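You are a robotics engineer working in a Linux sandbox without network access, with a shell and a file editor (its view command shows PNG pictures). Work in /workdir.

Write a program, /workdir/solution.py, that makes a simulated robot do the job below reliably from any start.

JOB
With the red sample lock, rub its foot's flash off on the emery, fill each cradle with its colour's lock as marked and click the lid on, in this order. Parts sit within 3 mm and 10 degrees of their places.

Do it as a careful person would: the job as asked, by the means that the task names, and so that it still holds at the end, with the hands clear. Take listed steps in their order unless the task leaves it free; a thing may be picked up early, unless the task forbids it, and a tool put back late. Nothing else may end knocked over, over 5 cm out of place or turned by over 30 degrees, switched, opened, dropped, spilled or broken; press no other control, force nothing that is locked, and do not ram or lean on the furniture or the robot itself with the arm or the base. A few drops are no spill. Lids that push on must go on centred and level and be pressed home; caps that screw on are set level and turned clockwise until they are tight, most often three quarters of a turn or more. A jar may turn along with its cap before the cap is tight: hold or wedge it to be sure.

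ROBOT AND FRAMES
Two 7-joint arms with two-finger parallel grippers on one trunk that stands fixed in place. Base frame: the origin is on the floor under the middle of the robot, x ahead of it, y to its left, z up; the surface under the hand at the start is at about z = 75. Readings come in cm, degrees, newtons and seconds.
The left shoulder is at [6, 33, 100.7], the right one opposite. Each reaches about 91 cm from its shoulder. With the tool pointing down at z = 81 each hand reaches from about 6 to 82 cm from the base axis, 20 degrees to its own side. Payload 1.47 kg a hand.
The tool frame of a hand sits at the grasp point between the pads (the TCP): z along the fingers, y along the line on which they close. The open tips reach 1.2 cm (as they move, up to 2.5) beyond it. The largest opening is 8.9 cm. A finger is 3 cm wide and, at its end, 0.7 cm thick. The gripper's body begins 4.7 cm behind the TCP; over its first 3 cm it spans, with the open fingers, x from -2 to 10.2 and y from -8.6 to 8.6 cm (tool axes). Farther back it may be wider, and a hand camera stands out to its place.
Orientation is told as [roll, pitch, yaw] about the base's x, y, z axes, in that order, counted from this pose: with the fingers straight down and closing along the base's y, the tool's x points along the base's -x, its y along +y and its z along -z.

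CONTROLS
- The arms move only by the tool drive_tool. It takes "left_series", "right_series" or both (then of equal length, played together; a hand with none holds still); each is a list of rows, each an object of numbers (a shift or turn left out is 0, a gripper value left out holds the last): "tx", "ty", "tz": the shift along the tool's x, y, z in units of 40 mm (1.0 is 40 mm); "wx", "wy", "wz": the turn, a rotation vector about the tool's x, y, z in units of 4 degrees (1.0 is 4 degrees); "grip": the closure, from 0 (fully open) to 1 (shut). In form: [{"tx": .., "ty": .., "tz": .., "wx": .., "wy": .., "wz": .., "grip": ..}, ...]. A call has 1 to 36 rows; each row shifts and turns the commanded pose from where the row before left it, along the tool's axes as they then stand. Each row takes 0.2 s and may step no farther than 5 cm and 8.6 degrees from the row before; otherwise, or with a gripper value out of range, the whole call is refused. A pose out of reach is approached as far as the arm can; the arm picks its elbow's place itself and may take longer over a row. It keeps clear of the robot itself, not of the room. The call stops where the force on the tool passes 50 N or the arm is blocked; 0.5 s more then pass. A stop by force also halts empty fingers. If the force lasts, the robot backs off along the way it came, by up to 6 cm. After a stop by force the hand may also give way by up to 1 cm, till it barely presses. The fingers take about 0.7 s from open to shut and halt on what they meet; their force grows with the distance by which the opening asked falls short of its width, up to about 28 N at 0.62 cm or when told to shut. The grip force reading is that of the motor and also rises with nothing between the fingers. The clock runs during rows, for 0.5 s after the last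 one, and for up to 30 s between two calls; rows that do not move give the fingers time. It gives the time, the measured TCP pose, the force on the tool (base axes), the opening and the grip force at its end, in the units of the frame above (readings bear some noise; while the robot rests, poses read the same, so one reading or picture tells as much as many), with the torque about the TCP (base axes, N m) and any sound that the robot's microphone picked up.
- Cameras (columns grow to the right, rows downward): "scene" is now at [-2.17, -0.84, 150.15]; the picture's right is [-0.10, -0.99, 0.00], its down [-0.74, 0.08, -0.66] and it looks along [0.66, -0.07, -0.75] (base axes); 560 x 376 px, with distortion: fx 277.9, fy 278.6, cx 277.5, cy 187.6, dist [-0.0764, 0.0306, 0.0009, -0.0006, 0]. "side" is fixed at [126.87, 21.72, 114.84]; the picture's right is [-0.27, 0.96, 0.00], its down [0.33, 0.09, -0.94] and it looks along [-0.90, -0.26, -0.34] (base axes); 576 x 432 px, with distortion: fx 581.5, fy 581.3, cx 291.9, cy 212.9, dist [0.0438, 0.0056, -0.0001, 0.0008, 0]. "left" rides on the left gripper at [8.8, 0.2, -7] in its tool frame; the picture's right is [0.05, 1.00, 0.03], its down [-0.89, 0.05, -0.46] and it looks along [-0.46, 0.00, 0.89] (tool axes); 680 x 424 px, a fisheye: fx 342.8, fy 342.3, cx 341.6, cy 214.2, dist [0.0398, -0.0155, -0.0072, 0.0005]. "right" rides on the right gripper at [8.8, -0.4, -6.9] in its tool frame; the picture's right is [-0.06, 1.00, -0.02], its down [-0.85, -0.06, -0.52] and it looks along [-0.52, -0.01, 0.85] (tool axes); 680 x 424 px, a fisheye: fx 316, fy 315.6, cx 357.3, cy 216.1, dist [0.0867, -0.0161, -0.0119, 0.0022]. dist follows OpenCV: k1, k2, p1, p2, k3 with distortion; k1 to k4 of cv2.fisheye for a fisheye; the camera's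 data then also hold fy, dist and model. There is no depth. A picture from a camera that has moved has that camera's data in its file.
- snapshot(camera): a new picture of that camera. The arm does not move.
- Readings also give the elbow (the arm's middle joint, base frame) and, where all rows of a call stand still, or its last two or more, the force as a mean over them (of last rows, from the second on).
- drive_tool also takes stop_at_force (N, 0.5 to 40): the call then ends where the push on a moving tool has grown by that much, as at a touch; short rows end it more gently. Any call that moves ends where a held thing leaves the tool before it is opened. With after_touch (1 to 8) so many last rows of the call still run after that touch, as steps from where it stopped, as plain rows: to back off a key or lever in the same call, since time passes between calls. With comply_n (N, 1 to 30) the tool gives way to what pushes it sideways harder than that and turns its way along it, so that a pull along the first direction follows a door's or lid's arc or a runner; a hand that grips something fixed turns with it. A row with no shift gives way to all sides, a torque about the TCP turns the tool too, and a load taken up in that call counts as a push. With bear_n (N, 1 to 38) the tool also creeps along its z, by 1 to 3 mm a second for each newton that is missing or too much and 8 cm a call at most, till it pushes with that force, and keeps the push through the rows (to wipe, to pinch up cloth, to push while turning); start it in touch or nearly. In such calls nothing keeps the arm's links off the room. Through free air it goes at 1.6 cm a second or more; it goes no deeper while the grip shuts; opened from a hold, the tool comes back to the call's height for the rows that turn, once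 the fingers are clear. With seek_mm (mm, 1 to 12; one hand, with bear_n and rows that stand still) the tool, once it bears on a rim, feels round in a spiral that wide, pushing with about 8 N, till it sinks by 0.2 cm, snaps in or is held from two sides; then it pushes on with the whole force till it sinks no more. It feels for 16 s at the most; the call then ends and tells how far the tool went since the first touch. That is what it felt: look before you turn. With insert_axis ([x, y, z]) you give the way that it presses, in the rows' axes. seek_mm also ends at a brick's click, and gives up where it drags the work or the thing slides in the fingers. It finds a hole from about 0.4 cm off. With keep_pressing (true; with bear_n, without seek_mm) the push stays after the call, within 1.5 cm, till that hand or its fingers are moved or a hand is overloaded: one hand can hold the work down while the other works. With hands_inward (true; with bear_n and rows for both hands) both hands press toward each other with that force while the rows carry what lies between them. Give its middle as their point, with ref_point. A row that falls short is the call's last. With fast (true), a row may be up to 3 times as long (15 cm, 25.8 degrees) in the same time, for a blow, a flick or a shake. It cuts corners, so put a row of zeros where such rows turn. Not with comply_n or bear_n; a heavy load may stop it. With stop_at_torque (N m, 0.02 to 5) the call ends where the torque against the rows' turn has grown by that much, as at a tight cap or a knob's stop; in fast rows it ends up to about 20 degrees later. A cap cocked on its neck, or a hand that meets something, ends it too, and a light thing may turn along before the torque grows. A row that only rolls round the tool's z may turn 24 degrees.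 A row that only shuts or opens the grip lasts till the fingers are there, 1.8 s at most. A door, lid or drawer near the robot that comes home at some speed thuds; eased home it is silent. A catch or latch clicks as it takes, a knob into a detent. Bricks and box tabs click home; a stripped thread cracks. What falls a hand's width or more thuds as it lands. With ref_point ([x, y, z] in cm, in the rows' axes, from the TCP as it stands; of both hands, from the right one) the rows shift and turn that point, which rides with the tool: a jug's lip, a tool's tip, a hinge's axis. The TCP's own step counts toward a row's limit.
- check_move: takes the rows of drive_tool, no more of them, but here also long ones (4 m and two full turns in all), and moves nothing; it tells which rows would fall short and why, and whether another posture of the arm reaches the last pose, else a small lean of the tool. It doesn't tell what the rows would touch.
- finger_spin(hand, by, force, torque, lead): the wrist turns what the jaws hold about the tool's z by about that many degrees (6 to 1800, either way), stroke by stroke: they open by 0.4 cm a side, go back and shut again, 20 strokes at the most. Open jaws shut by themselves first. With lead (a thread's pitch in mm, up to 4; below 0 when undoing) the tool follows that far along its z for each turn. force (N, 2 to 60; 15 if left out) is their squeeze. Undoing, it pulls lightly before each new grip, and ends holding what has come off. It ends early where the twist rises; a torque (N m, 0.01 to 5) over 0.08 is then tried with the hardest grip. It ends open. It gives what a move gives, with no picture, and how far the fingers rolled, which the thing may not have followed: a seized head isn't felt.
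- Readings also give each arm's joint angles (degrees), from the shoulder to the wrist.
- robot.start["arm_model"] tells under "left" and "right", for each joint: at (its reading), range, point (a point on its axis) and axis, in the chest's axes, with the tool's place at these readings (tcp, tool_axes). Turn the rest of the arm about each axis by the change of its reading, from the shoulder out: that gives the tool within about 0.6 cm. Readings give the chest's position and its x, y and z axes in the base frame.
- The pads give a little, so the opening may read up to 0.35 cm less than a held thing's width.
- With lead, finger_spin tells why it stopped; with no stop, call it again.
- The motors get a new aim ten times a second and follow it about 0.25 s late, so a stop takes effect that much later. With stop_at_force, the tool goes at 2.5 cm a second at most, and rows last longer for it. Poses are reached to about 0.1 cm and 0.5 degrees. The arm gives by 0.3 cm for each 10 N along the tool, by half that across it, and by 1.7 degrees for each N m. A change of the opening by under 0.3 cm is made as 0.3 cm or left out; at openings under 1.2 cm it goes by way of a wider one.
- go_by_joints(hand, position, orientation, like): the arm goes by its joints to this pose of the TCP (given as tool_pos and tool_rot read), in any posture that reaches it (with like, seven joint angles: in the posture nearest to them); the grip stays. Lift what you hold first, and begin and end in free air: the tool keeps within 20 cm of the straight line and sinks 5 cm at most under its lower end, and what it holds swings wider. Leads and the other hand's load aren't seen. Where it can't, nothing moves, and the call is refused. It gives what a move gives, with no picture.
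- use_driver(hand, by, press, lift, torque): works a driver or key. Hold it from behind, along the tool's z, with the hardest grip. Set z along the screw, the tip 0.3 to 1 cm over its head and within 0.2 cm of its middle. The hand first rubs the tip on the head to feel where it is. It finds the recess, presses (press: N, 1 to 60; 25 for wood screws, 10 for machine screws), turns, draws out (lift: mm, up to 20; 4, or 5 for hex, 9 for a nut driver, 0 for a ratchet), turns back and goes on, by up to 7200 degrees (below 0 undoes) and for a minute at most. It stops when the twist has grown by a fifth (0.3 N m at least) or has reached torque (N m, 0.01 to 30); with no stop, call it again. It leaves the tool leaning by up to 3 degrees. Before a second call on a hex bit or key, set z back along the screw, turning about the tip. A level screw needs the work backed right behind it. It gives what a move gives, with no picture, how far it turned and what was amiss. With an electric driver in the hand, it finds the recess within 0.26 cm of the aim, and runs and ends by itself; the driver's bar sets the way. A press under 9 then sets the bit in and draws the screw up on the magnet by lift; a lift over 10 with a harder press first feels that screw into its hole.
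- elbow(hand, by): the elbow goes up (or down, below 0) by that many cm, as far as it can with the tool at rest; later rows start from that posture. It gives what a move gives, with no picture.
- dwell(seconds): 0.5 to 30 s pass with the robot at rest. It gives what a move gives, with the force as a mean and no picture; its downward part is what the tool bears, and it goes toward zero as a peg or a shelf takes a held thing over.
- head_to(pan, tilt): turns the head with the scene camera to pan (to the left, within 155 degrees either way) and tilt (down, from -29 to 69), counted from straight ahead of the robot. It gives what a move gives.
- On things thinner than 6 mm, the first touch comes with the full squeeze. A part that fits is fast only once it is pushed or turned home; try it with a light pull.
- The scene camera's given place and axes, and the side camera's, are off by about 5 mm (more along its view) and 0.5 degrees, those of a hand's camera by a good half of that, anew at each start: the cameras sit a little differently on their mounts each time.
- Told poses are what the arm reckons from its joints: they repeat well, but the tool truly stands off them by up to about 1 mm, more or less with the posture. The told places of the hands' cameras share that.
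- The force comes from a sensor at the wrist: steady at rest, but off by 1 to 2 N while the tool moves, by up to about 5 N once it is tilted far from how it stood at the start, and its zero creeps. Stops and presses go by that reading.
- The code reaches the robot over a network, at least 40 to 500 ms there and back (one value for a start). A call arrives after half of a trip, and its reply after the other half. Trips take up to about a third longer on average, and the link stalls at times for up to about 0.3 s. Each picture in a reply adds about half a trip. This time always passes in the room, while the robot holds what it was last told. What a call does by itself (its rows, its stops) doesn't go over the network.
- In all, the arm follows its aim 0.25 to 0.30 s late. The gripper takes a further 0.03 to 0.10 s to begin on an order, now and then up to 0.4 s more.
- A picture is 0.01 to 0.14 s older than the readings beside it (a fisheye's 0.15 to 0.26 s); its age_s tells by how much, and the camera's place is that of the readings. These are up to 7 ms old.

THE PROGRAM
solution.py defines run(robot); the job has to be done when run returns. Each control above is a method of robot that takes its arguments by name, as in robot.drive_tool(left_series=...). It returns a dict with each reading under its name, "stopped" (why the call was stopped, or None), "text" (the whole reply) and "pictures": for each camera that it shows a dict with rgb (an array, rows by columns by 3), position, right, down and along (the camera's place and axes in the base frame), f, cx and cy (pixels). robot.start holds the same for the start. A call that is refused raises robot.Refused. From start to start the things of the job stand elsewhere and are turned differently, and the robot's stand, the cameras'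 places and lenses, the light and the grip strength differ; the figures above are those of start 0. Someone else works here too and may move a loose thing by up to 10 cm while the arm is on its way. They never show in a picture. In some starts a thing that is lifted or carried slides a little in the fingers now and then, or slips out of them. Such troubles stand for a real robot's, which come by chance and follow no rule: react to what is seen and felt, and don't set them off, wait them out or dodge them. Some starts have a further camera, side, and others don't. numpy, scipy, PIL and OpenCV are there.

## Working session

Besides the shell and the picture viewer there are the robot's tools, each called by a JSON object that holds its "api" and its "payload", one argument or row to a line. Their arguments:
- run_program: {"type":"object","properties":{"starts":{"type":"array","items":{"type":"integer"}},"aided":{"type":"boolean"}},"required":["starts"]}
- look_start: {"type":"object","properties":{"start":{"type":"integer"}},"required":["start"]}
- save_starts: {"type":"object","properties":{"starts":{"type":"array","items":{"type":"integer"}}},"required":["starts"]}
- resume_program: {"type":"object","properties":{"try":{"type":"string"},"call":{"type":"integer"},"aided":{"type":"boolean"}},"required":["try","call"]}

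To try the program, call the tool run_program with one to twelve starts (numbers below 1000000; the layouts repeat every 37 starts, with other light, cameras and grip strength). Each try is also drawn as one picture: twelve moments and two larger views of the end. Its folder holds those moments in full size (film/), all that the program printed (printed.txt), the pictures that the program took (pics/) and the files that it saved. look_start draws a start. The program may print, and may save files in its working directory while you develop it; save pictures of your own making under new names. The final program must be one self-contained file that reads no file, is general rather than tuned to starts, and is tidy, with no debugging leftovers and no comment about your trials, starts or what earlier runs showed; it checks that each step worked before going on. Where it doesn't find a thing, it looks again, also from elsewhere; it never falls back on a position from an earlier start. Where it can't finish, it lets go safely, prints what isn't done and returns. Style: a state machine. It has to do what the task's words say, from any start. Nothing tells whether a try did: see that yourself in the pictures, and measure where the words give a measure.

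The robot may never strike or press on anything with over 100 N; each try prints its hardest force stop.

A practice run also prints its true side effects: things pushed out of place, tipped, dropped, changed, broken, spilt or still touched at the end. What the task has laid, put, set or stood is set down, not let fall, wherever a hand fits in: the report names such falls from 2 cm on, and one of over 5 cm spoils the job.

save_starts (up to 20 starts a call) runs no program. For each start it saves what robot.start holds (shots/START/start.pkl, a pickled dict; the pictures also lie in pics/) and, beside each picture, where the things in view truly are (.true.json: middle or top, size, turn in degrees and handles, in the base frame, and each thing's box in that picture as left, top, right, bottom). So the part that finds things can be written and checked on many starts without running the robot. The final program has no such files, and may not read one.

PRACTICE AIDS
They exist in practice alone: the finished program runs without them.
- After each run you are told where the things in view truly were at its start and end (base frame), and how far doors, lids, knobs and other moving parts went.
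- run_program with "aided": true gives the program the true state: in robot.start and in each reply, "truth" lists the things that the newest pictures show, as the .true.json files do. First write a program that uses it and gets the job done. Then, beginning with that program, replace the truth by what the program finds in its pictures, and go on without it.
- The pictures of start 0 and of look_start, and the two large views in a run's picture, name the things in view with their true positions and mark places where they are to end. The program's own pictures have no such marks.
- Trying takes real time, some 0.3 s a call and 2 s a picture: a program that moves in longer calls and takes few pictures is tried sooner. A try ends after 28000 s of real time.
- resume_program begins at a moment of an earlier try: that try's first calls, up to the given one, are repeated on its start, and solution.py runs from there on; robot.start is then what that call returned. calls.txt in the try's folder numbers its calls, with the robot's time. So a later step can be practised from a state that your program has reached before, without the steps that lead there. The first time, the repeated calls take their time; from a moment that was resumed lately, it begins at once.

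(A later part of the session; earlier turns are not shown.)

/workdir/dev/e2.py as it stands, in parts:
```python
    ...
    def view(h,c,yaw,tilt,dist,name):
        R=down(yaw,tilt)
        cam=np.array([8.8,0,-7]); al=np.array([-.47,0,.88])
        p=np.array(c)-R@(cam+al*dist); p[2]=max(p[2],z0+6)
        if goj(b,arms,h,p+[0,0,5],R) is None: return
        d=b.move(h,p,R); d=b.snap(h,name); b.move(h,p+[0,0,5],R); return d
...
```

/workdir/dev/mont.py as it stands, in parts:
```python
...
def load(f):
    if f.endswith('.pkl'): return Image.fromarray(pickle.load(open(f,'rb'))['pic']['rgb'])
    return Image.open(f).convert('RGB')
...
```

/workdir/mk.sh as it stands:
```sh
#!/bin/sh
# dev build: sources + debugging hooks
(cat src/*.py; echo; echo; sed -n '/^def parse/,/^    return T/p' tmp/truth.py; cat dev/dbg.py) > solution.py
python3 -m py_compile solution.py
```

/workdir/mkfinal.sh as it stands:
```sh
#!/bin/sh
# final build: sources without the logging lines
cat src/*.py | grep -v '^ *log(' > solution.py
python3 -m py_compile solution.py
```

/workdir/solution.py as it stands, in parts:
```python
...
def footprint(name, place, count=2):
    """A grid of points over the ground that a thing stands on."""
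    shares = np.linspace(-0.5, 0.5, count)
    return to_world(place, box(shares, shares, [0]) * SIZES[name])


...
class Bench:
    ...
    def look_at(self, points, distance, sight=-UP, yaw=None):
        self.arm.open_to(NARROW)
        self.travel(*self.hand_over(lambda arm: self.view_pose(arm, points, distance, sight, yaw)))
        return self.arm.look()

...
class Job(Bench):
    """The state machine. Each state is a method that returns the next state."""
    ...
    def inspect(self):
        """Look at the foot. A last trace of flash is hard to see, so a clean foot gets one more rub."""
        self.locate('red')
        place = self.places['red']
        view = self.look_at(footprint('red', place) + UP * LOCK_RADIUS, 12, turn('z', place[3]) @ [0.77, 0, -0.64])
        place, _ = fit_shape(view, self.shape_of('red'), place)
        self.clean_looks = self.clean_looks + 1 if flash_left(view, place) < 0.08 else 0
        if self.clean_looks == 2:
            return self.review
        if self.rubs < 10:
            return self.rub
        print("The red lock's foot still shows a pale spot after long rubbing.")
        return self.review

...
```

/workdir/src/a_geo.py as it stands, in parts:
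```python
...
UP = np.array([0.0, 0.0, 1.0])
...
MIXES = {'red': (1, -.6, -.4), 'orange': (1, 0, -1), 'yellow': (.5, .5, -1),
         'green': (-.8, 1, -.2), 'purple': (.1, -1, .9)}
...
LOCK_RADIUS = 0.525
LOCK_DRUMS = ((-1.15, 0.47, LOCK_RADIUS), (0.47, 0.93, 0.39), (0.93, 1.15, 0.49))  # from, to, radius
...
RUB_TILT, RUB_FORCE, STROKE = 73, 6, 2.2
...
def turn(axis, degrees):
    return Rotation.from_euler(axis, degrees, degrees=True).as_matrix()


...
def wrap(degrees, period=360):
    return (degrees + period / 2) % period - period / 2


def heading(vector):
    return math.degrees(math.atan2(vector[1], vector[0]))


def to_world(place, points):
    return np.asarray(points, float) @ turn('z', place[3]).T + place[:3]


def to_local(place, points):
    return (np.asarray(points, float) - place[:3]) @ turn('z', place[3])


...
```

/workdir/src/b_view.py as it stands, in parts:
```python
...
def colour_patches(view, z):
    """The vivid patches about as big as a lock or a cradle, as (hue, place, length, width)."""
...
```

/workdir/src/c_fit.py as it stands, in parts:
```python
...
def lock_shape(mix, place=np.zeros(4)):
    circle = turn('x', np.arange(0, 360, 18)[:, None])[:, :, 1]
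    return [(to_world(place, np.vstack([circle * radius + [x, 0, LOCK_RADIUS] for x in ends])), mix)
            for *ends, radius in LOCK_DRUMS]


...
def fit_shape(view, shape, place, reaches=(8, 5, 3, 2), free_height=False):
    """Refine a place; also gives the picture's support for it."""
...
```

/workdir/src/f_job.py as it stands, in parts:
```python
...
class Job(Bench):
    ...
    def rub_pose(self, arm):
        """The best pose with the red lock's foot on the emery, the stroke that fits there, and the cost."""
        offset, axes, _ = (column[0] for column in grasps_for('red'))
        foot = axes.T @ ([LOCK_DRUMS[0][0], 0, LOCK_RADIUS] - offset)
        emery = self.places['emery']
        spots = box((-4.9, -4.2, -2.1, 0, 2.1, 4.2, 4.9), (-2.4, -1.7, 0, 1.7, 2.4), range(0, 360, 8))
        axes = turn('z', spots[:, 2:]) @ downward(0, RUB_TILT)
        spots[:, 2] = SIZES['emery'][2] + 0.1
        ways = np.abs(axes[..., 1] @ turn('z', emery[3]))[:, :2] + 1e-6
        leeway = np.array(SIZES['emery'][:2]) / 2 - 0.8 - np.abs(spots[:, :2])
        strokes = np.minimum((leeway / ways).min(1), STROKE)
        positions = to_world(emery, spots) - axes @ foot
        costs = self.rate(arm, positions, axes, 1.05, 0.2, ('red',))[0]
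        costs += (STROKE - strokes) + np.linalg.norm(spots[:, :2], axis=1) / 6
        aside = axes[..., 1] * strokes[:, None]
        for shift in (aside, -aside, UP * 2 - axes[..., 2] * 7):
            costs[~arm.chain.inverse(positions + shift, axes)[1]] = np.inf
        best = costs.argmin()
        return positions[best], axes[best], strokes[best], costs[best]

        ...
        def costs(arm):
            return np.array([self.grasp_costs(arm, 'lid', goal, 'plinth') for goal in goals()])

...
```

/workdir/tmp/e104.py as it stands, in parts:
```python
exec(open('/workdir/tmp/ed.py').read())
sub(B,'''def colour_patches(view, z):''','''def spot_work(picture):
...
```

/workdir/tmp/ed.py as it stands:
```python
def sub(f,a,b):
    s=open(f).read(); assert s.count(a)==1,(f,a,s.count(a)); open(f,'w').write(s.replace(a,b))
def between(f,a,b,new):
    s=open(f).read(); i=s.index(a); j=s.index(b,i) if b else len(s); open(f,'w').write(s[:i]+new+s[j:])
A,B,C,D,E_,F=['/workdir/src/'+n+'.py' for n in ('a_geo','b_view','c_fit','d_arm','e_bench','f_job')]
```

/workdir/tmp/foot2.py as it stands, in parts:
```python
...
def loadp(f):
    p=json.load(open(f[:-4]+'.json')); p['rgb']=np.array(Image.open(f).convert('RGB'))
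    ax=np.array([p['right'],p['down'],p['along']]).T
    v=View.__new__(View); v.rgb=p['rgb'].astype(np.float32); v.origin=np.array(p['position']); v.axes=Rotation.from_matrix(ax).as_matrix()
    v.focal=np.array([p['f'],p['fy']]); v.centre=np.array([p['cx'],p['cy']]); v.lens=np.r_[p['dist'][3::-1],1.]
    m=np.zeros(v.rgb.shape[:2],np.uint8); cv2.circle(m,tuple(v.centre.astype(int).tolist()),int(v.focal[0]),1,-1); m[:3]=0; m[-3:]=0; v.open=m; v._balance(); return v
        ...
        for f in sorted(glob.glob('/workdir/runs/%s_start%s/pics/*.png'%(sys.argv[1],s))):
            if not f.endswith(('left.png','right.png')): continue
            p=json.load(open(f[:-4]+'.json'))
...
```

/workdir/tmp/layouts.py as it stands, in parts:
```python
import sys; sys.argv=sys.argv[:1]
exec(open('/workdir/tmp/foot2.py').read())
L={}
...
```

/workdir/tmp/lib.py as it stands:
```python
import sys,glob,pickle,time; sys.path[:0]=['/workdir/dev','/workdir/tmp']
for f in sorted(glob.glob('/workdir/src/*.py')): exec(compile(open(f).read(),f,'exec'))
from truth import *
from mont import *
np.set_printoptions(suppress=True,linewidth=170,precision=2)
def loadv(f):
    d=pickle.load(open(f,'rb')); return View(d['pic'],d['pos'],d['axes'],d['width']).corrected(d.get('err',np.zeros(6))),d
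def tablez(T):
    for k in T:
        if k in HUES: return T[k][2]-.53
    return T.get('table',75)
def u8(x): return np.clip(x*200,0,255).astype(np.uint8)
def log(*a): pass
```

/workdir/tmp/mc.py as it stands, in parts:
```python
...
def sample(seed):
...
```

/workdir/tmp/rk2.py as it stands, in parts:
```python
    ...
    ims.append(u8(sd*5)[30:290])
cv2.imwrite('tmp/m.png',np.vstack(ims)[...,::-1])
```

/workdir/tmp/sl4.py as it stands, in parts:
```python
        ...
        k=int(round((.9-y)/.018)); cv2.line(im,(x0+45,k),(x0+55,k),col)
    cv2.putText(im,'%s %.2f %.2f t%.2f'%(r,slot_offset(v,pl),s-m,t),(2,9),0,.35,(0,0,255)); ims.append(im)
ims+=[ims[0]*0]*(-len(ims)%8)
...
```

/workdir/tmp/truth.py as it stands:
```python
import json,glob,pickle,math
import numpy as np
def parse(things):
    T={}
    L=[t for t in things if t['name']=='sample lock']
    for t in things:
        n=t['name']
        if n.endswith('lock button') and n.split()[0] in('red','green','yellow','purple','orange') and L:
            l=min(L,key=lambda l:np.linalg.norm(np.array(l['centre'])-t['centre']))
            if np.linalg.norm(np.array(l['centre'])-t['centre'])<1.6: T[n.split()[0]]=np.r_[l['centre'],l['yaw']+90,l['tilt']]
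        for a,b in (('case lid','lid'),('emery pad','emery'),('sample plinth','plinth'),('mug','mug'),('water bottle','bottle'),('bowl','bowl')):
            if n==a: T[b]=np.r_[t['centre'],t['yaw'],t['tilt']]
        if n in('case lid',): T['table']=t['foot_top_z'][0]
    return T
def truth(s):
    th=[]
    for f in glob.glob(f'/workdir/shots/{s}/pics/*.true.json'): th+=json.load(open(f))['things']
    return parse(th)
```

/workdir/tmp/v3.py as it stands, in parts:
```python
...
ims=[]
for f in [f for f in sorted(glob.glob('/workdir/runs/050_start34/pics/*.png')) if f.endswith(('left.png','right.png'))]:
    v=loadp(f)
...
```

{"api": "run_program", "payload": {
  "starts": [27,31,33,29],
  "aided": true
}}

```text
start 27: the program ran to its end; ended at 993 s after 490 calls; force stops 0; side effects: none; picture: runs/055_start27/film.png
truly, at the start (base frame, cm): sample lock middle [59.6, 13.5, 75.3], turned -70.0 degrees; sample lock middle [53.7, -6.4, 75.3], turned -98.0 degrees; sample lock middle [50.7, 3.0, 75.3], turned 125.0 degrees; sample lock middle [61.6, 7.5, 75.3], turned -133.0 degrees; sample lock middle [57.7, 5.3, 75.3], turned -35.0 degrees; case lid middle [45.5, -22.4, 76.1], turned -90.0 degrees; green lock button middle [54.8, -6.5, 75.3], slid to -0.0 (shut 0.0, open 0.4); yellow lock button middle [49.8, 2.4, 75.3], slid to -0.0 (shut 0.0, open 0.4); mug middle [46.8, -43.4, 79.5], turned -154.0 degrees; red lock button middle [60.7, 13.9, 75.3], slid to -0.0 (shut 0.0, open 0.4); orange lock button middle [58.4, 6.3, 75.3], slid to -0.0 (shut 0.0, open 0.4); purple lock button middle [62.4, 6.8, 75.3], slid to -0.0 (shut 0.0, open 0.4); lid middle [55.9, -53.7, 95.8], turned 69.0 degrees; sample plinth middle [64.0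, -7.1, 75.7], turned -87.0 degrees; bowl middle [62.1, -42.4, 77.1], turned 15.0 degrees; cord lock button middle [70.5, -20.6, 75.3], slid to -0.0 (shut 0.0, open 0.4)
truly, at the end (base frame, cm): sample lock middle [65.0, -7.0, 76.7], turned 94.0 degrees; sample lock middle [64.6, -1.5, 76.7], turned 93.0 degrees; sample lock middle [64.9, -4.1, 76.7], turned 93.0 degrees; sample lock middle [65.0, -9.7, 76.7], turned 93.0 degrees; sample lock middle [65.3, -12.7, 76.7], turned 93.0 degrees; case lid middle [64.0, -7.1, 76.4], turned -87.0 degrees; lid middle [55.9, -53.7, 95.8], turned 69.0 degrees; mug middle [46.8, -43.4, 79.5], turned -154.0 degrees; water bottle middle [55.9, -53.7, 85.4], turned 69.0 degrees; bowl middle [62.1, -42.4, 77.1], turned 15.0 degrees
truly, parts that move: green lock button slides from 0 (shut) to 4 (open) mm: -0 at the start, -0 to -0 on the way, -0 at the end; yellow lock button slides from 0 (shut) to 4 (open) mm: -0 at the start, -0 to -0 on the way, -0 at the end; red lock button slides from 0 (shut) to 4 (open) mm: -0 at the start, -0 to -0 on the way, -0 at the end; orange lock button slides from 0 (shut) to 4 (open) mm: -0 at the start, -0 to -0 on the way, -0 at the end; purple lock button slides from 0 (shut) to 4 (open) mm: -0 at the start, -0 to -0 on the way, -0 at the end; cord lock button slides from 0 (shut) to 4 (open) mm: -0 at the start, -0 to -0 on the way, -0 at the end

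start 31: the program ran to its end; ended at 974 s after 444 calls; force stops 0; side effects: none; picture: runs/055_start31/film.png
truly, at the start (base frame, cm): sample lock middle [68.1, 22.5, 75.7], turned -98.0 degrees; sample lock middle [64.3, -7.1, 75.7], turned -108.0 degrees; sample lock middle [49.4, 4.6, 75.7], turned 114.0 degrees; sample lock middle [69.9, 9.7, 75.7], turned -167.0 degrees; sample lock middle [59.1, -2.7, 75.7], turned -47.0 degrees; case lid middle [53.3, -12.8, 76.5], turned 73.0 degrees; lid middle [54.7, -42.0, 96.1], turned 48.0 degrees; mug middle [45.1, -34.5, 80.2], turned -171.0 degrees; water bottle middle [54.7, -42.0, 85.8], turned 48.0 degrees; bowl middle [61.9, -30.9, 77.4], turned 39.0 degrees; yellow lock button middle [48.4, 4.2, 75.7], slid to -0.0 (shut 0.0, open 0.4); orange lock button middle [60.0, -1.9, 75.7], slid to -0.0 (shut 0.0, open 0.4); red lock button middle [69.2, 22.4, 75.7], slid to -0.0 (shut 0.0, open 0.4); cord lock button middle [75.2, -12.5, 75.7], slid to -0.0 (shut 0.0, open 0.4); sample plinth middle [69.4, 2.6, 76.1], turned -178.0 degrees; cord lock middle [74.5, -28.5, 75.7], turned 134.0 degrees
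truly, at the end (base frame, cm): sample lock middle [69.6, 1.7, 77.1], turned 5.0 degrees; sample lock middle [75.3, 1.8, 77.1], turned 2.0 degrees; sample lock middle [72.4, 1.8, 77.1], turned -3.0 degrees; sample lock middle [66.8, 1.5, 77.1], turned 4.0 degrees; sample lock middle [64.0, 1.4, 77.1], turned 2.0 degrees; case lid middle [69.6, 2.6, 76.8], turned -178.0 degrees; lid middle [54.7, -42.0, 96.1], turned 48.0 degrees; mug middle [45.1, -34.5, 80.2], turned -171.0 degrees; water bottle middle [54.7, -42.0, 85.8], turned 48.0 degrees
truly, parts that move: yellow lock button slides from 0 (shut) to 4 (open) mm: -0 at the start, -0 to -0 on the way, -0 at the end; orange lock button slides from 0 (shut) to 4 (open) mm: -0 at the start, -0 to -0 on the way, -0 at the end; red lock button slides from 0 (shut) to 4 (open) mm: -0 at the start, -0 to -0 on the way, -0 at the end; cord lock button slides from 0 (shut) to 4 (open) mm: -0 at the start, -0 to -0 on the way, -0 at the end; purple lock button slides from 0 (shut) to 4 (open) mm: -0 at the start, -0 to -0 on the way, -0 at the end; green lock button slides from 0 (shut) to 4 (open) mm: -0 at the start, -0 to -0 on the way, -0 at the end

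start 33: the program ran to its end; ended at 2515 s after 980 calls; force stops 0; side effects: none; picture: runs/055_start33/film.png
truly, at the start (base frame, cm): sample lock middle [68.3, 7.8, 75.5], turned -48.0 degrees; sample lock middle [56.3, -3.3, 75.5], turned -92.0 degrees; sample lock middle [54.8, -12.8, 75.5], turned 130.0 degrees; sample lock middle [57.3, 2.4, 75.5], turned -141.0 degrees; sample lock middle [62.7, -2.9, 75.5], turned -64.0 degrees; case lid middle [51.2, -28.5, 76.3], turned -97.0 degrees; yellow lock button middle [53.9, -13.5, 75.5], slid to -0.0 (shut 0.0, open 0.4); green lock button middle [57.4, -3.3, 75.5], slid to -0.0 (shut 0.0, open 0.4); mug middle [43.8, -42.7, 79.6], turned -177.0 degrees; purple lock button middle [58.0, 1.5, 75.5], slid to -0.0 (shut 0.0, open 0.4); orange lock button middle [63.7, -2.4, 75.5], slid to -0.0 (shut 0.0, open 0.4); sample plinth middle [67.3, -8.9, 75.9], turned -167.0 degrees; cord lock button middle [71.6, -23.5, 75.5], slid to -0.0 (shut 0.0, open 0.4); cord lock middle [72.8, -23.7, 75.5], turned -7.0 degrees; bowl middle [61.7, -44.7, 77.3], turned 30.0 degrees; lid middle [52.3, -56.3, 96.0], turned 56.0 degrees
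truly, at the end (base frame, cm): sample lock middle [67.8, -9.8, 76.9], turned 13.0 degrees; sample lock middle [73.1, -8.4, 76.9], turned 13.0 degrees; sample lock middle [70.3, -9.1, 76.9], turned 13.0 degrees; sample lock middle [64.9, -10.4, 76.9], turned 13.0 degrees; sample lock middle [62.3, -11.1, 76.9], turned 13.0 degrees; case lid middle [67.5, -8.8, 76.6], turned 13.0 degrees; lid middle [52.3, -56.3, 96.0], turned 56.0 degrees; mug middle [43.8, -42.7, 79.6], turned -177.0 degrees; water bottle middle [52.3, -56.3, 85.6], turned 56.0 degrees; bowl middle [61.7, -44.7, 77.3], turned 30.0 degrees
truly, parts that move: yellow lock button slides from 0 (shut) to 4 (open) mm: -0 at the start, -0 to -0 on the way, -0 at the end; green lock button slides from 0 (shut) to 4 (open) mm: -0 at the start, -0 to -0 on the way, -0 at the end; purple lock button slides from 0 (shut) to 4 (open) mm: -0 at the start, -0 to -0 on the way, -0 at the end; orange lock button slides from 0 (shut) to 4 (open) mm: -0 at the start, -0 to -0 on the way, -0 at the end; cord lock button slides from 0 (shut) to 4 (open) mm: -0 at the start, -0 to -0 on the way, -0 at the end; red lock button slides from 0 (shut) to 4 (open) mm: -0 at the start, -0 to -0 on the way, -0 at the end
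The red lock's foot still shows a pale spot after long rubbing.

start 29: the program ran to its end; ended at 2266 s after 924 calls; force stops 0; side effects: none; picture: runs/055_start29/film.png
truly, at the start (base frame, cm): sample lock middle [37.0, 48.7, 75.6], turned -55.0 degrees; sample lock middle [42.7, 35.1, 75.6], turned -104.0 degrees; sample lock middle [42.2, 21.2, 75.6], turned -176.0 degrees; sample lock middle [38.0, 43.2, 75.6], turned -83.0 degrees; sample lock middle [45.0, 38.6, 75.6], turned 25.0 degrees; case lid middle [54.8, 17.6, 76.4], turned 4.0 degrees; red lock button middle [37.9, 49.3, 75.6], slid to -0.0 (shut 0.0, open 0.4); purple lock button middle [39.2, 43.4, 75.6], slid to -0.0 (shut 0.0, open 0.4); orange lock button middle [44.6, 39.6, 75.6], slid to -0.0 (shut 0.0, open 0.4); green lock button middle [43.8, 34.8, 75.6], slid to -0.0 (shut 0.0, open 0.4); emery pad middle [53.2, 55.6, 75.8], turned -138.0 degrees; sample plinth middle [51.9, 38.6, 76.0], turned -63.0 degrees; springless cord lock middle [64.1, 45.0, 75.6], turned 63.0 degrees; cord lock button middle [64.7, 46.0, 75.6], slid to -0.0 (shut 0.0, open 0.4); mug middle [60.5, -0.7, 79.8], turned -155.0 degrees; cord lock button middle [65.9, 41.4, 75.6], slid to -0.0 (shut 0.0, open 0.4)
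truly, at the end (base frame, cm): sample lock middle [52.8, 39.2, 77.0], turned 118.0 degrees; sample lock middle [50.4, 44.2, 77.0], turned 116.0 degrees; sample lock middle [51.7, 41.5, 77.0], turned 116.0 degrees; sample lock middle [54.2, 36.5, 77.0], turned 116.0 degrees; sample lock middle [55.4, 34.0, 77.0], turned 116.0 degrees; case lid middle [52.0, 38.7, 76.7], turned -64.0 degrees; green lock button middle [49.4, 43.7, 77.0], slid to -0.0 (shut 0.0, open 0.4); yellow lock button middle [50.7, 41.0, 77.0], slid to -0.0 (shut 0.0, open 0.4); red lock button middle [51.7, 38.6, 77.0], slid to -0.0 (shut 0.0, open 0.4); sample plinth middle [52.0, 38.7, 76.0], turned -64.0 degrees; purple lock button middle [53.1, 36.0, 77.0], slid to -0.0 (shut 0.0, open 0.4); orange lock button middle [54.4, 33.4, 77.0], slid to -0.0 (shut 0.0, open 0.4); emery pad middle [53.2, 55.6, 75.8], turned -138.0 degrees
truly, parts that move: red lock button slides from 0 (shut) to 4 (open) mm: -0 at the start, -0 to -0 on the way, -0 at the end; purple lock button slides from 0 (shut) to 4 (open) mm: -0 at the start, -0 to -0 on the way, -0 at the end; orange lock button slides from 0 (shut) to 4 (open) mm: -0 at the start, -0 to -0 on the way, -0 at the end; green lock button slides from 0 (shut) to 4 (open) mm: -0 at the start, -0 to -0 on the way, -0 at the end; cord lock button slides from 0 (shut) to 4 (open) mm: -0 at the start, -0 to -0 on the way, -0 at the end; yellow lock button slides from 0 (shut) to 4 (open) mm: -0 at the start, -0 to -0 on the way, -0 at the end
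The red lock's foot still shows a pale spot after long rubbing.
```

```bash
cd /workdir && ./mkfinal.sh; for s in 27 31 33 29; do echo == $s; cat runs/055_start$s/printed.txt; grep -E "handover|flash|SETBACK|route|MOVED|placed|slot|shift1|rubq" runs/055_start$s/log.txt | cut -c1-130 | tr '\n' ';'; echo; done
```

```text
== 27
#8 route red left 0 None;#10 rubq [45.30 60.50 -31.30 75.70 -118.40 21.80 157.50] 3.60 2.20 [0.18 -0.77 4.16];#12 flash 0.21 0.75 [-9.94 0.21 10.46];#14 route red left 0 None;#16 rubq [48.60 62.90 -37.10 74.70 -116.00 18.80 159.90] 3.52 2.20 [0.14 -0.85 4.16];#18 flash 0.02 0.77 [-10.06 0.53 10.53];#20 route red left 0 None;#22 rubq [66.30 93.70 -84.30 81.00 -43.50 -15.30 134.20] 3.59 2.20 [-0.06 -0.86 4.16];#24 flash 0.02 0.81 [-10.05 0.71 10.48];#26 route yellow left 3 None;#28 shift1 0.00;#28 placed yellow 0.20;#31 route red left 3 None;#33 shift1 0.07;#33 placed red 0.28;#36 route orange left 6 None;#38 shift1 0.02;#38 placed orange 0.21;#41 route purple left 33 None;#43 shift1 -0.05;#43 placed purple 0.09;#46 route green left 3 None;#48 shift1 0.00;#48 placed green 0.33;#51 slot orange -0.12;#52 slot orange -0.02;#53 slot purple 0.00;#54 slot red 0.00;#55 slot yellow 0.14;#56 MOVED yellow [64.80 -4.40 76.70 183.00 90.00] [64.80 -4.10 76.70 183.00 90.00];#56 slot yellow -0.02;#57 slot green 0.00;#60 route lid left 5 None;
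== 31
#9 route red left 0 None;#11 rubq [41.70 73.00 -43.10 62.90 -63.90 26.40 122.70] 3.58 1.59 [2.31 -0.94 4.16];#13 flash 0.04 0.70 [-7.87 -0.01 9.96];#15 route red left 0 None;#17 rubq [41.40 72.40 -42.10 63.00 -64.40 26.80 122.40] 3.67 1.59 [2.38 -0.95 4.16];#19 flash 0.05 0.72 [-7.79 0.13 9.93];#21 route yellow left 5 None;#23 shift1 0.05;#23 placed yellow 0.12;#26 route red left 26 None;#28 shift1 -0.01;#28 placed red 0.30;#31 route orange left 2 None;#33 shift1 -0.05;#33 placed orange 0.27;#36 route purple left 8 None;#38 shift1 0.10;#38 placed purple 0.12;#41 route green right 41 None;#45 shift1 0.04;#45 placed green 0.07;#48 slot orange -0.24;#49 slot orange -0.30;#50 slot orange -0.20;#51 slot orange -0.12;#52 slot purple 0.06;#53 slot red -0.08;#54 slot yellow 0.00;#55 slot green 0.04;#58 route lid right 5 None;
== 33
The red lock's foot still shows a pale spot after long rubbing.
#14 route red left 0 None;#16 rubq [63.90 86.50 -71.30 71.30 -33.40 -1.60 113.40] 3.59 0.40 [3.22 3.51 4.16];#18 flash 0.43 0.81 [-11.16 -0.07 10.10];#20 route red left 0 None;#22 rubq [59.40 79.50 -61.90 66.20 -64.10 4.90 133.40] 3.51 0.40 [3.28 3.54 4.16];#24 flash 0.34 0.81 [-11.28 0.13 10.11];#26 route red left 0 None;#28 rubq [59.90 80.10 -62.90 66.30 -63.00 4.60 133.30] 3.52 0.40 [3.28 3.50 4.16];#30 flash 0.22 0.84 [-11.23 0.32 10.07];#32 route red left 0 None;#34 rubq [59.20 79.30 -61.20 65.90 -64.30 5.90 132.70] 3.45 0.40 [3.27 3.54 4.16];#36 flash 0.28 0.84 [-11.26 0.44 10.10];#38 route red left 0 None;#40 rubq [59.30 79.40 -61.80 66.10 -64.70 4.90 133.40] 3.50 0.40 [3.30 3.52 4.16];#42 flash 0.18 0.83 [-11.17 0.60 10.12];#44 route red left 0 None;#46 rubq [59.40 79.80 -62.40 66.10 -64.20 4.50 134.00] 3.50 0.40 [3.29 3.55 4.16];#48 flash 0.19 0.83 [-11.24 0.80 10.12];#50 route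 red left 0 None;#52 rubq [59.20 79.30 -61.50 66.00 -65.20 5.30 134.00] 3.50 0.40 [3.27 3.51 4.16];#54 flash 0.44 0.86 [-11.23 0.90 10.10];#56 route red left 0 None;#58 rubq [59.30 79.60 -62.00 65.90 -65.20 4.80 134.50] 3.48 0.40 [3.29 3.49 4.16];#60 flash 0.26 0.77 [-9.34 -0.60 10.11];#62 route red left 0 None;#64 rubq [62.80 85.60 -70.20 70.00 -37.20 -0.80 115.80] 3.60 0.41 [3.30 3.51 4.16];#66 flash 0.31 0.76 [-9.20 -0.29 10.07];#68 route red left 0 None;#70 rubq [63.20 86.20 -70.90 70.40 -36.20 -1.50 115.70] 3.48 0.41 [3.30 3.44 4.16];#72 flash 0.26 0.76 [-9.30 -0.27 10.08];#74 route purple left 32 None;#76 shift1 0.00;#76 placed purple 0.17;#79 route green right 2 None;#83 shift1 -0.01;#83 placed green 0.32;#86 route yellow right 2 None;#88 shift1 -0.02;#88 placed yellow 0.29;#91 route orange right 26 None;#93 shift1 -0.01;#93 placed orange 0.31;#96 route red right 29 None;#98 shift1 -0.01;#98 placed red 0.10;#101 slot orange 0.10;#102 slot orange 0.00;#103 slot purple 0.04;#104 slot red 0.16;#105 MOVED red [67.40 -10.00 76.90 103.00 90.00] [67.70 -9.90 76.90 103.00 90.00];#105 slot red 0.02;#106 slot yellow -0.14;#107 MOVED yellow [70.40 -9.10 76.90 103.00 90.00] [70.10 -9.20 76.90 103.00 90.00];#107 slot yellow 0.04;#108 slot green -0.26;#109 slot green -0.02;#111 route lid right 0 None;
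== 29
The red lock's foot still shows a pale spot after long rubbing.
#9 route red left 0 None;#11 rubq [17.20 47.10 -19.20 97.00 -47.30 84.30 141.20] 3.53 0.31 [-1.85 2.75 4.16];#13 flash 0.28 0.74 [-9.17 -0.79 10.14];#15 route red left 0 None;#17 rubq [21.10 48.40 -24.20 97.10 -44.40 82.60 139.50] 3.56 0.31 [-1.76 2.70 4.16];#19 flash 0.39 0.76 [-9.10 -0.82 10.13];#21 route red left 0 None;#23 rubq [23.80 49.20 -27.60 97.50 -42.00 80.90 138.40] 3.50 0.31 [-1.72 2.67 4.16];#25 flash 0.22 0.75 [-9.16 -0.81 10.18];#27 route red left 0 None;#29 rubq [24.70 49.10 -28.70 98.30 -42.00 80.10 138.40] 3.56 0.31 [-1.75 2.70 4.16];#31 flash 0.36 0.78 [-9.19 -0.81 10.23];#33 route red left 0 None;#35 rubq [24.70 49.30 -28.60 97.90 -41.70 80.40 138.30] 3.54 0.31 [-1.78 2.70 4.16];#37 flash 0.19 0.77 [-9.17 -0.87 10.17];#39 route red left 0 None;#41 rubq [25.10 49.60 -29.20 97.90 -41.50 80.00 137.90] 3.50 0.31 [-1.68 2.79 4.16];#43 flash 0.27 0.78 [-9.19 -0.97 10.20];#45 route red left 0 None;#47 rubq [25.00 49.90 -29.20 97.50 -41.20 80.30 137.70] 3.46 0.31 [-1.72 2.71 4.16];#49 flash 0.43 0.76 [-9.15 -0.88 10.24];#51 route red left 0 None;#53 rubq [25.20 49.40 -29.30 98.10 -41.20 79.90 137.70] 3.57 0.31 [-1.71 2.80 4.16];#55 flash 0.33 0.77 [-9.14 -0.94 10.20];#57 route red left 0 None;#59 rubq [25.30 49.70 -29.50 97.80 -41.00 80.10 137.80] 3.53 0.31 [-1.73 2.74 4.16];#61 flash 0.32 0.78 [-9.17 -1.05 10.25];#63 route red left 0 None;#65 rubq [25.40 50.10 -29.80 97.50 -40.80 80.00 137.70] 3.44 0.31 [-1.79 2.64 4.16];#67 flash 0.50 0.78 [-9.11 -1.06 10.17];#69 route purple left 32 None;#71 shift1 0.00;#71 placed purple 0.07;#74 route red left 32 None;#76 shift1 -0.02;#76 placed red 0.17;#79 route green left 2 None;#81 shift1 0.07;#81 placed green 0.32;#84 route yellow left 2 None;#86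 shift1 0.07;#86 placed yellow 0.28;#89 route orange left 2 None;#91 shift1 0.07;#91 placed orange 0.33;#94 slot orange -0.24;#95 slot orange -0.04;#96 slot purple -0.04;#97 slot red 0.18;#98 slot red 0.04;#99 slot yellow -0.26;#100 slot yellow -0.04;#101 slot green -0.34;#102 slot green 0.16;#103 slot green 0.12;#104 slot green 0.12;#107 route lid left 40 None;
```

```bash
cd /workdir && python3 - <<'EOF'
exec(open('/workdir/tmp/ed.py').read())
sub(F,'''        costs += (STROKE - strokes) + np.linalg.norm(spots[:, :2], axis=1) / 6
''','''        costs += (STROKE - strokes) + np.linalg.norm(spots[:, :2], axis=1) / 6 + 10 * (leeway.min(1) < 0.5)
        costs[strokes < 1] = np.inf  # too short to cut
''')
EOF
grep -h -E "rubq|flash" runs/0{35,38,44,47,48,53}_*/log.txt 2>/dev/null | awk '/rubq/{s=$11} /flash/{print s,$3}' | sort -n | awk '{a[$1]=a[$1]" "$2} END{for(k in a) print k":"a[k]}' | sort -n | cut -c1-400
cat > tmp/f34.py <<'EOF'
import sys; sys.argv=sys.argv[:1]
exec(open('/workdir/tmp/foot2.py').read())
def parts(view, place):
    foot = LOCK_DRUMS[0][0]
    arc = turn('x', np.arange(-60, 61, 6)[:, None])[:, :, 2]
    over_rim = np.arange(-0.3, 0.26, 0.025)
    rim = arc[:, None] * (LOCK_RADIUS + np.minimum(over_rim, 0))[:, None]
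    rim[..., 0] = foot + np.maximum(over_rim, 0)
    ys, zs = np.meshgrid(np.arange(-0.3, 0.31, 0.025), np.arange(-0.2, 0.21, 0.025))
    ridges = []
    for points, weight in ((rim, 0.6), (np.dstack([np.full_like(ys, foot), ys, zs]), 1.0)):
        rgb, _ = view.sample(to_world(place, points + UP * LOCK_RADIUS))
        pale = ndimage.gaussian_filter(rgb[..., 1], (1.5, 1.2)) / np.median(rgb[:, -1, 0])
        ridge = pale[:, 6:-6] - np.maximum(pale[:, :-12], pale[:, 12:])
        ridges.append(weight * np.percentile(ridge.max(1), 75))
    return ridges
def tile(v,pl,t):
    ys,zs=np.meshgrid(np.arange(-.75,.75,.01),np.arange(1.6,-.15,-.01))
    rgb,_=v.sample(to_world(pl,np.dstack([np.full_like(ys,-1.15),ys,zs])))
    im=u8(rgb*1.2).copy(); cv2.putText(im,t+' %.2f %.2f'%tuple(parts(v,pl)),(2,172),0,.42,(0,0,255),1); return im
ims=[]; z=76.2
for f in sorted(glob.glob('/workdir/runs/050_start34/pics/*.png')):
    if not f.endswith(('left.png','right.png')): continue
    p=json.load(open(f[:-4]+'.json'))
    if p['position'][2]-z>14 or p['along'][2]<-.92: continue
    v=loadp(f)
    for hue,pl,l,w in colour_patches(v,z):
        if abs(wrap(hue))>16 or np.linalg.norm((pl[:3]-v.origin)[:2])<5.5 or np.linalg.norm(pl[:3]-v.origin)>19: continue
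        try: pl,sup=max((fit_shape(v,lock_shape(MIXES['red']),np.r_[pl[:2],z-.525,heading(pl[:3]-v.origin)+da],(8,5,3,2)) for da in (0,180)),key=lambda r:r[1])
        except Exception: continue
        e=to_local(pl,v.origin)
        if sup<.3 or e[0]>-5 or abs(e[1])>.6*-e[0]: continue
        ims.append(tile(v,pl,os.path.basename(f)[:3]))
for d in ('053_start34','055_start33','055_start29'):
  for f in sorted(glob.glob(f'runs/{d}/*_inspect*.pkl')):
    v,dd=loadv(f); pl,_=fit_shape(v,lock_shape(MIXES['red']),dd['places']['red']); ims.append(tile(v,pl,d[-2:]))
while len(ims)%8: ims.append(ims[0]*0)
Image.fromarray(np.vstack([np.hstack(ims[i:i+8]) for i in range(0,len(ims),8)])).save('tmp/m.png')
EOF
python3 tmp/f34.py
```

```text
1.99: 0.06
2.00: 0.04
2.11: 0.01
2.20: 0.01 0.01 0.02 0.02 0.02 0.02 0.02 0.02 0.03 0.03 0.03 0.03 0.03 0.03 0.03 0.03 0.03 0.03 0.03 0.04 0.04 0.04 0.05 0.05 0.05 0.05 0.06 0.13
```

View /workdir/tmp/m.png

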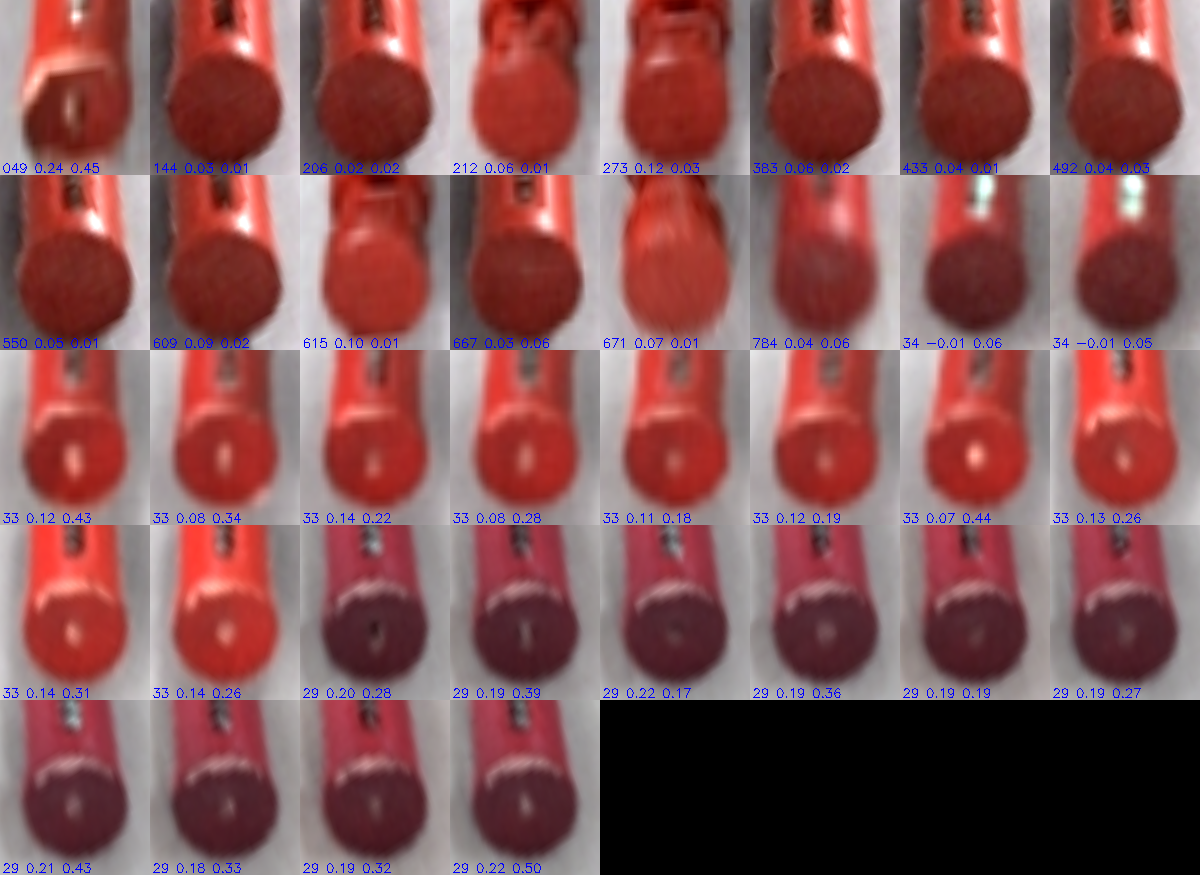

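```bash
cd /workdir && python3 - <<'EOF'
exec(open('/workdir/tmp/ed.py').read())
sub(F,'''        costs += (STROKE - strokes) + np''','''        costs += 3 * (STROKE - strokes) + np''')
sub(F,'''        view = self.look_at(footprint('red', place) + UP * LOCK_RADIUS, 12, turn('z', place[3]) @ [0.77, 0, -0.64])
''','''        swing = (0, 0, 20, -20)[(self.rubs - self.clean_looks - 1) % 4]  # a lamp's sheen moves with the view
        sight = turn('z', place[3] + swing) @ [0.77, 0, -0.64]
        view = self.look_at(footprint('red', place) + UP * LOCK_RADIUS, 12, sight)
''')
EOF
cat > dev/swing.py <<'EOF'
def rub(self):
    for self.rubs in (1, 3, 4):
        self.clean_looks = 0
        self.inspect()
    return self.finish
Job.rub = rub
EOF
./mk.sh && cat dev/swing.py >> solution.py
```

```text
(no output)
```

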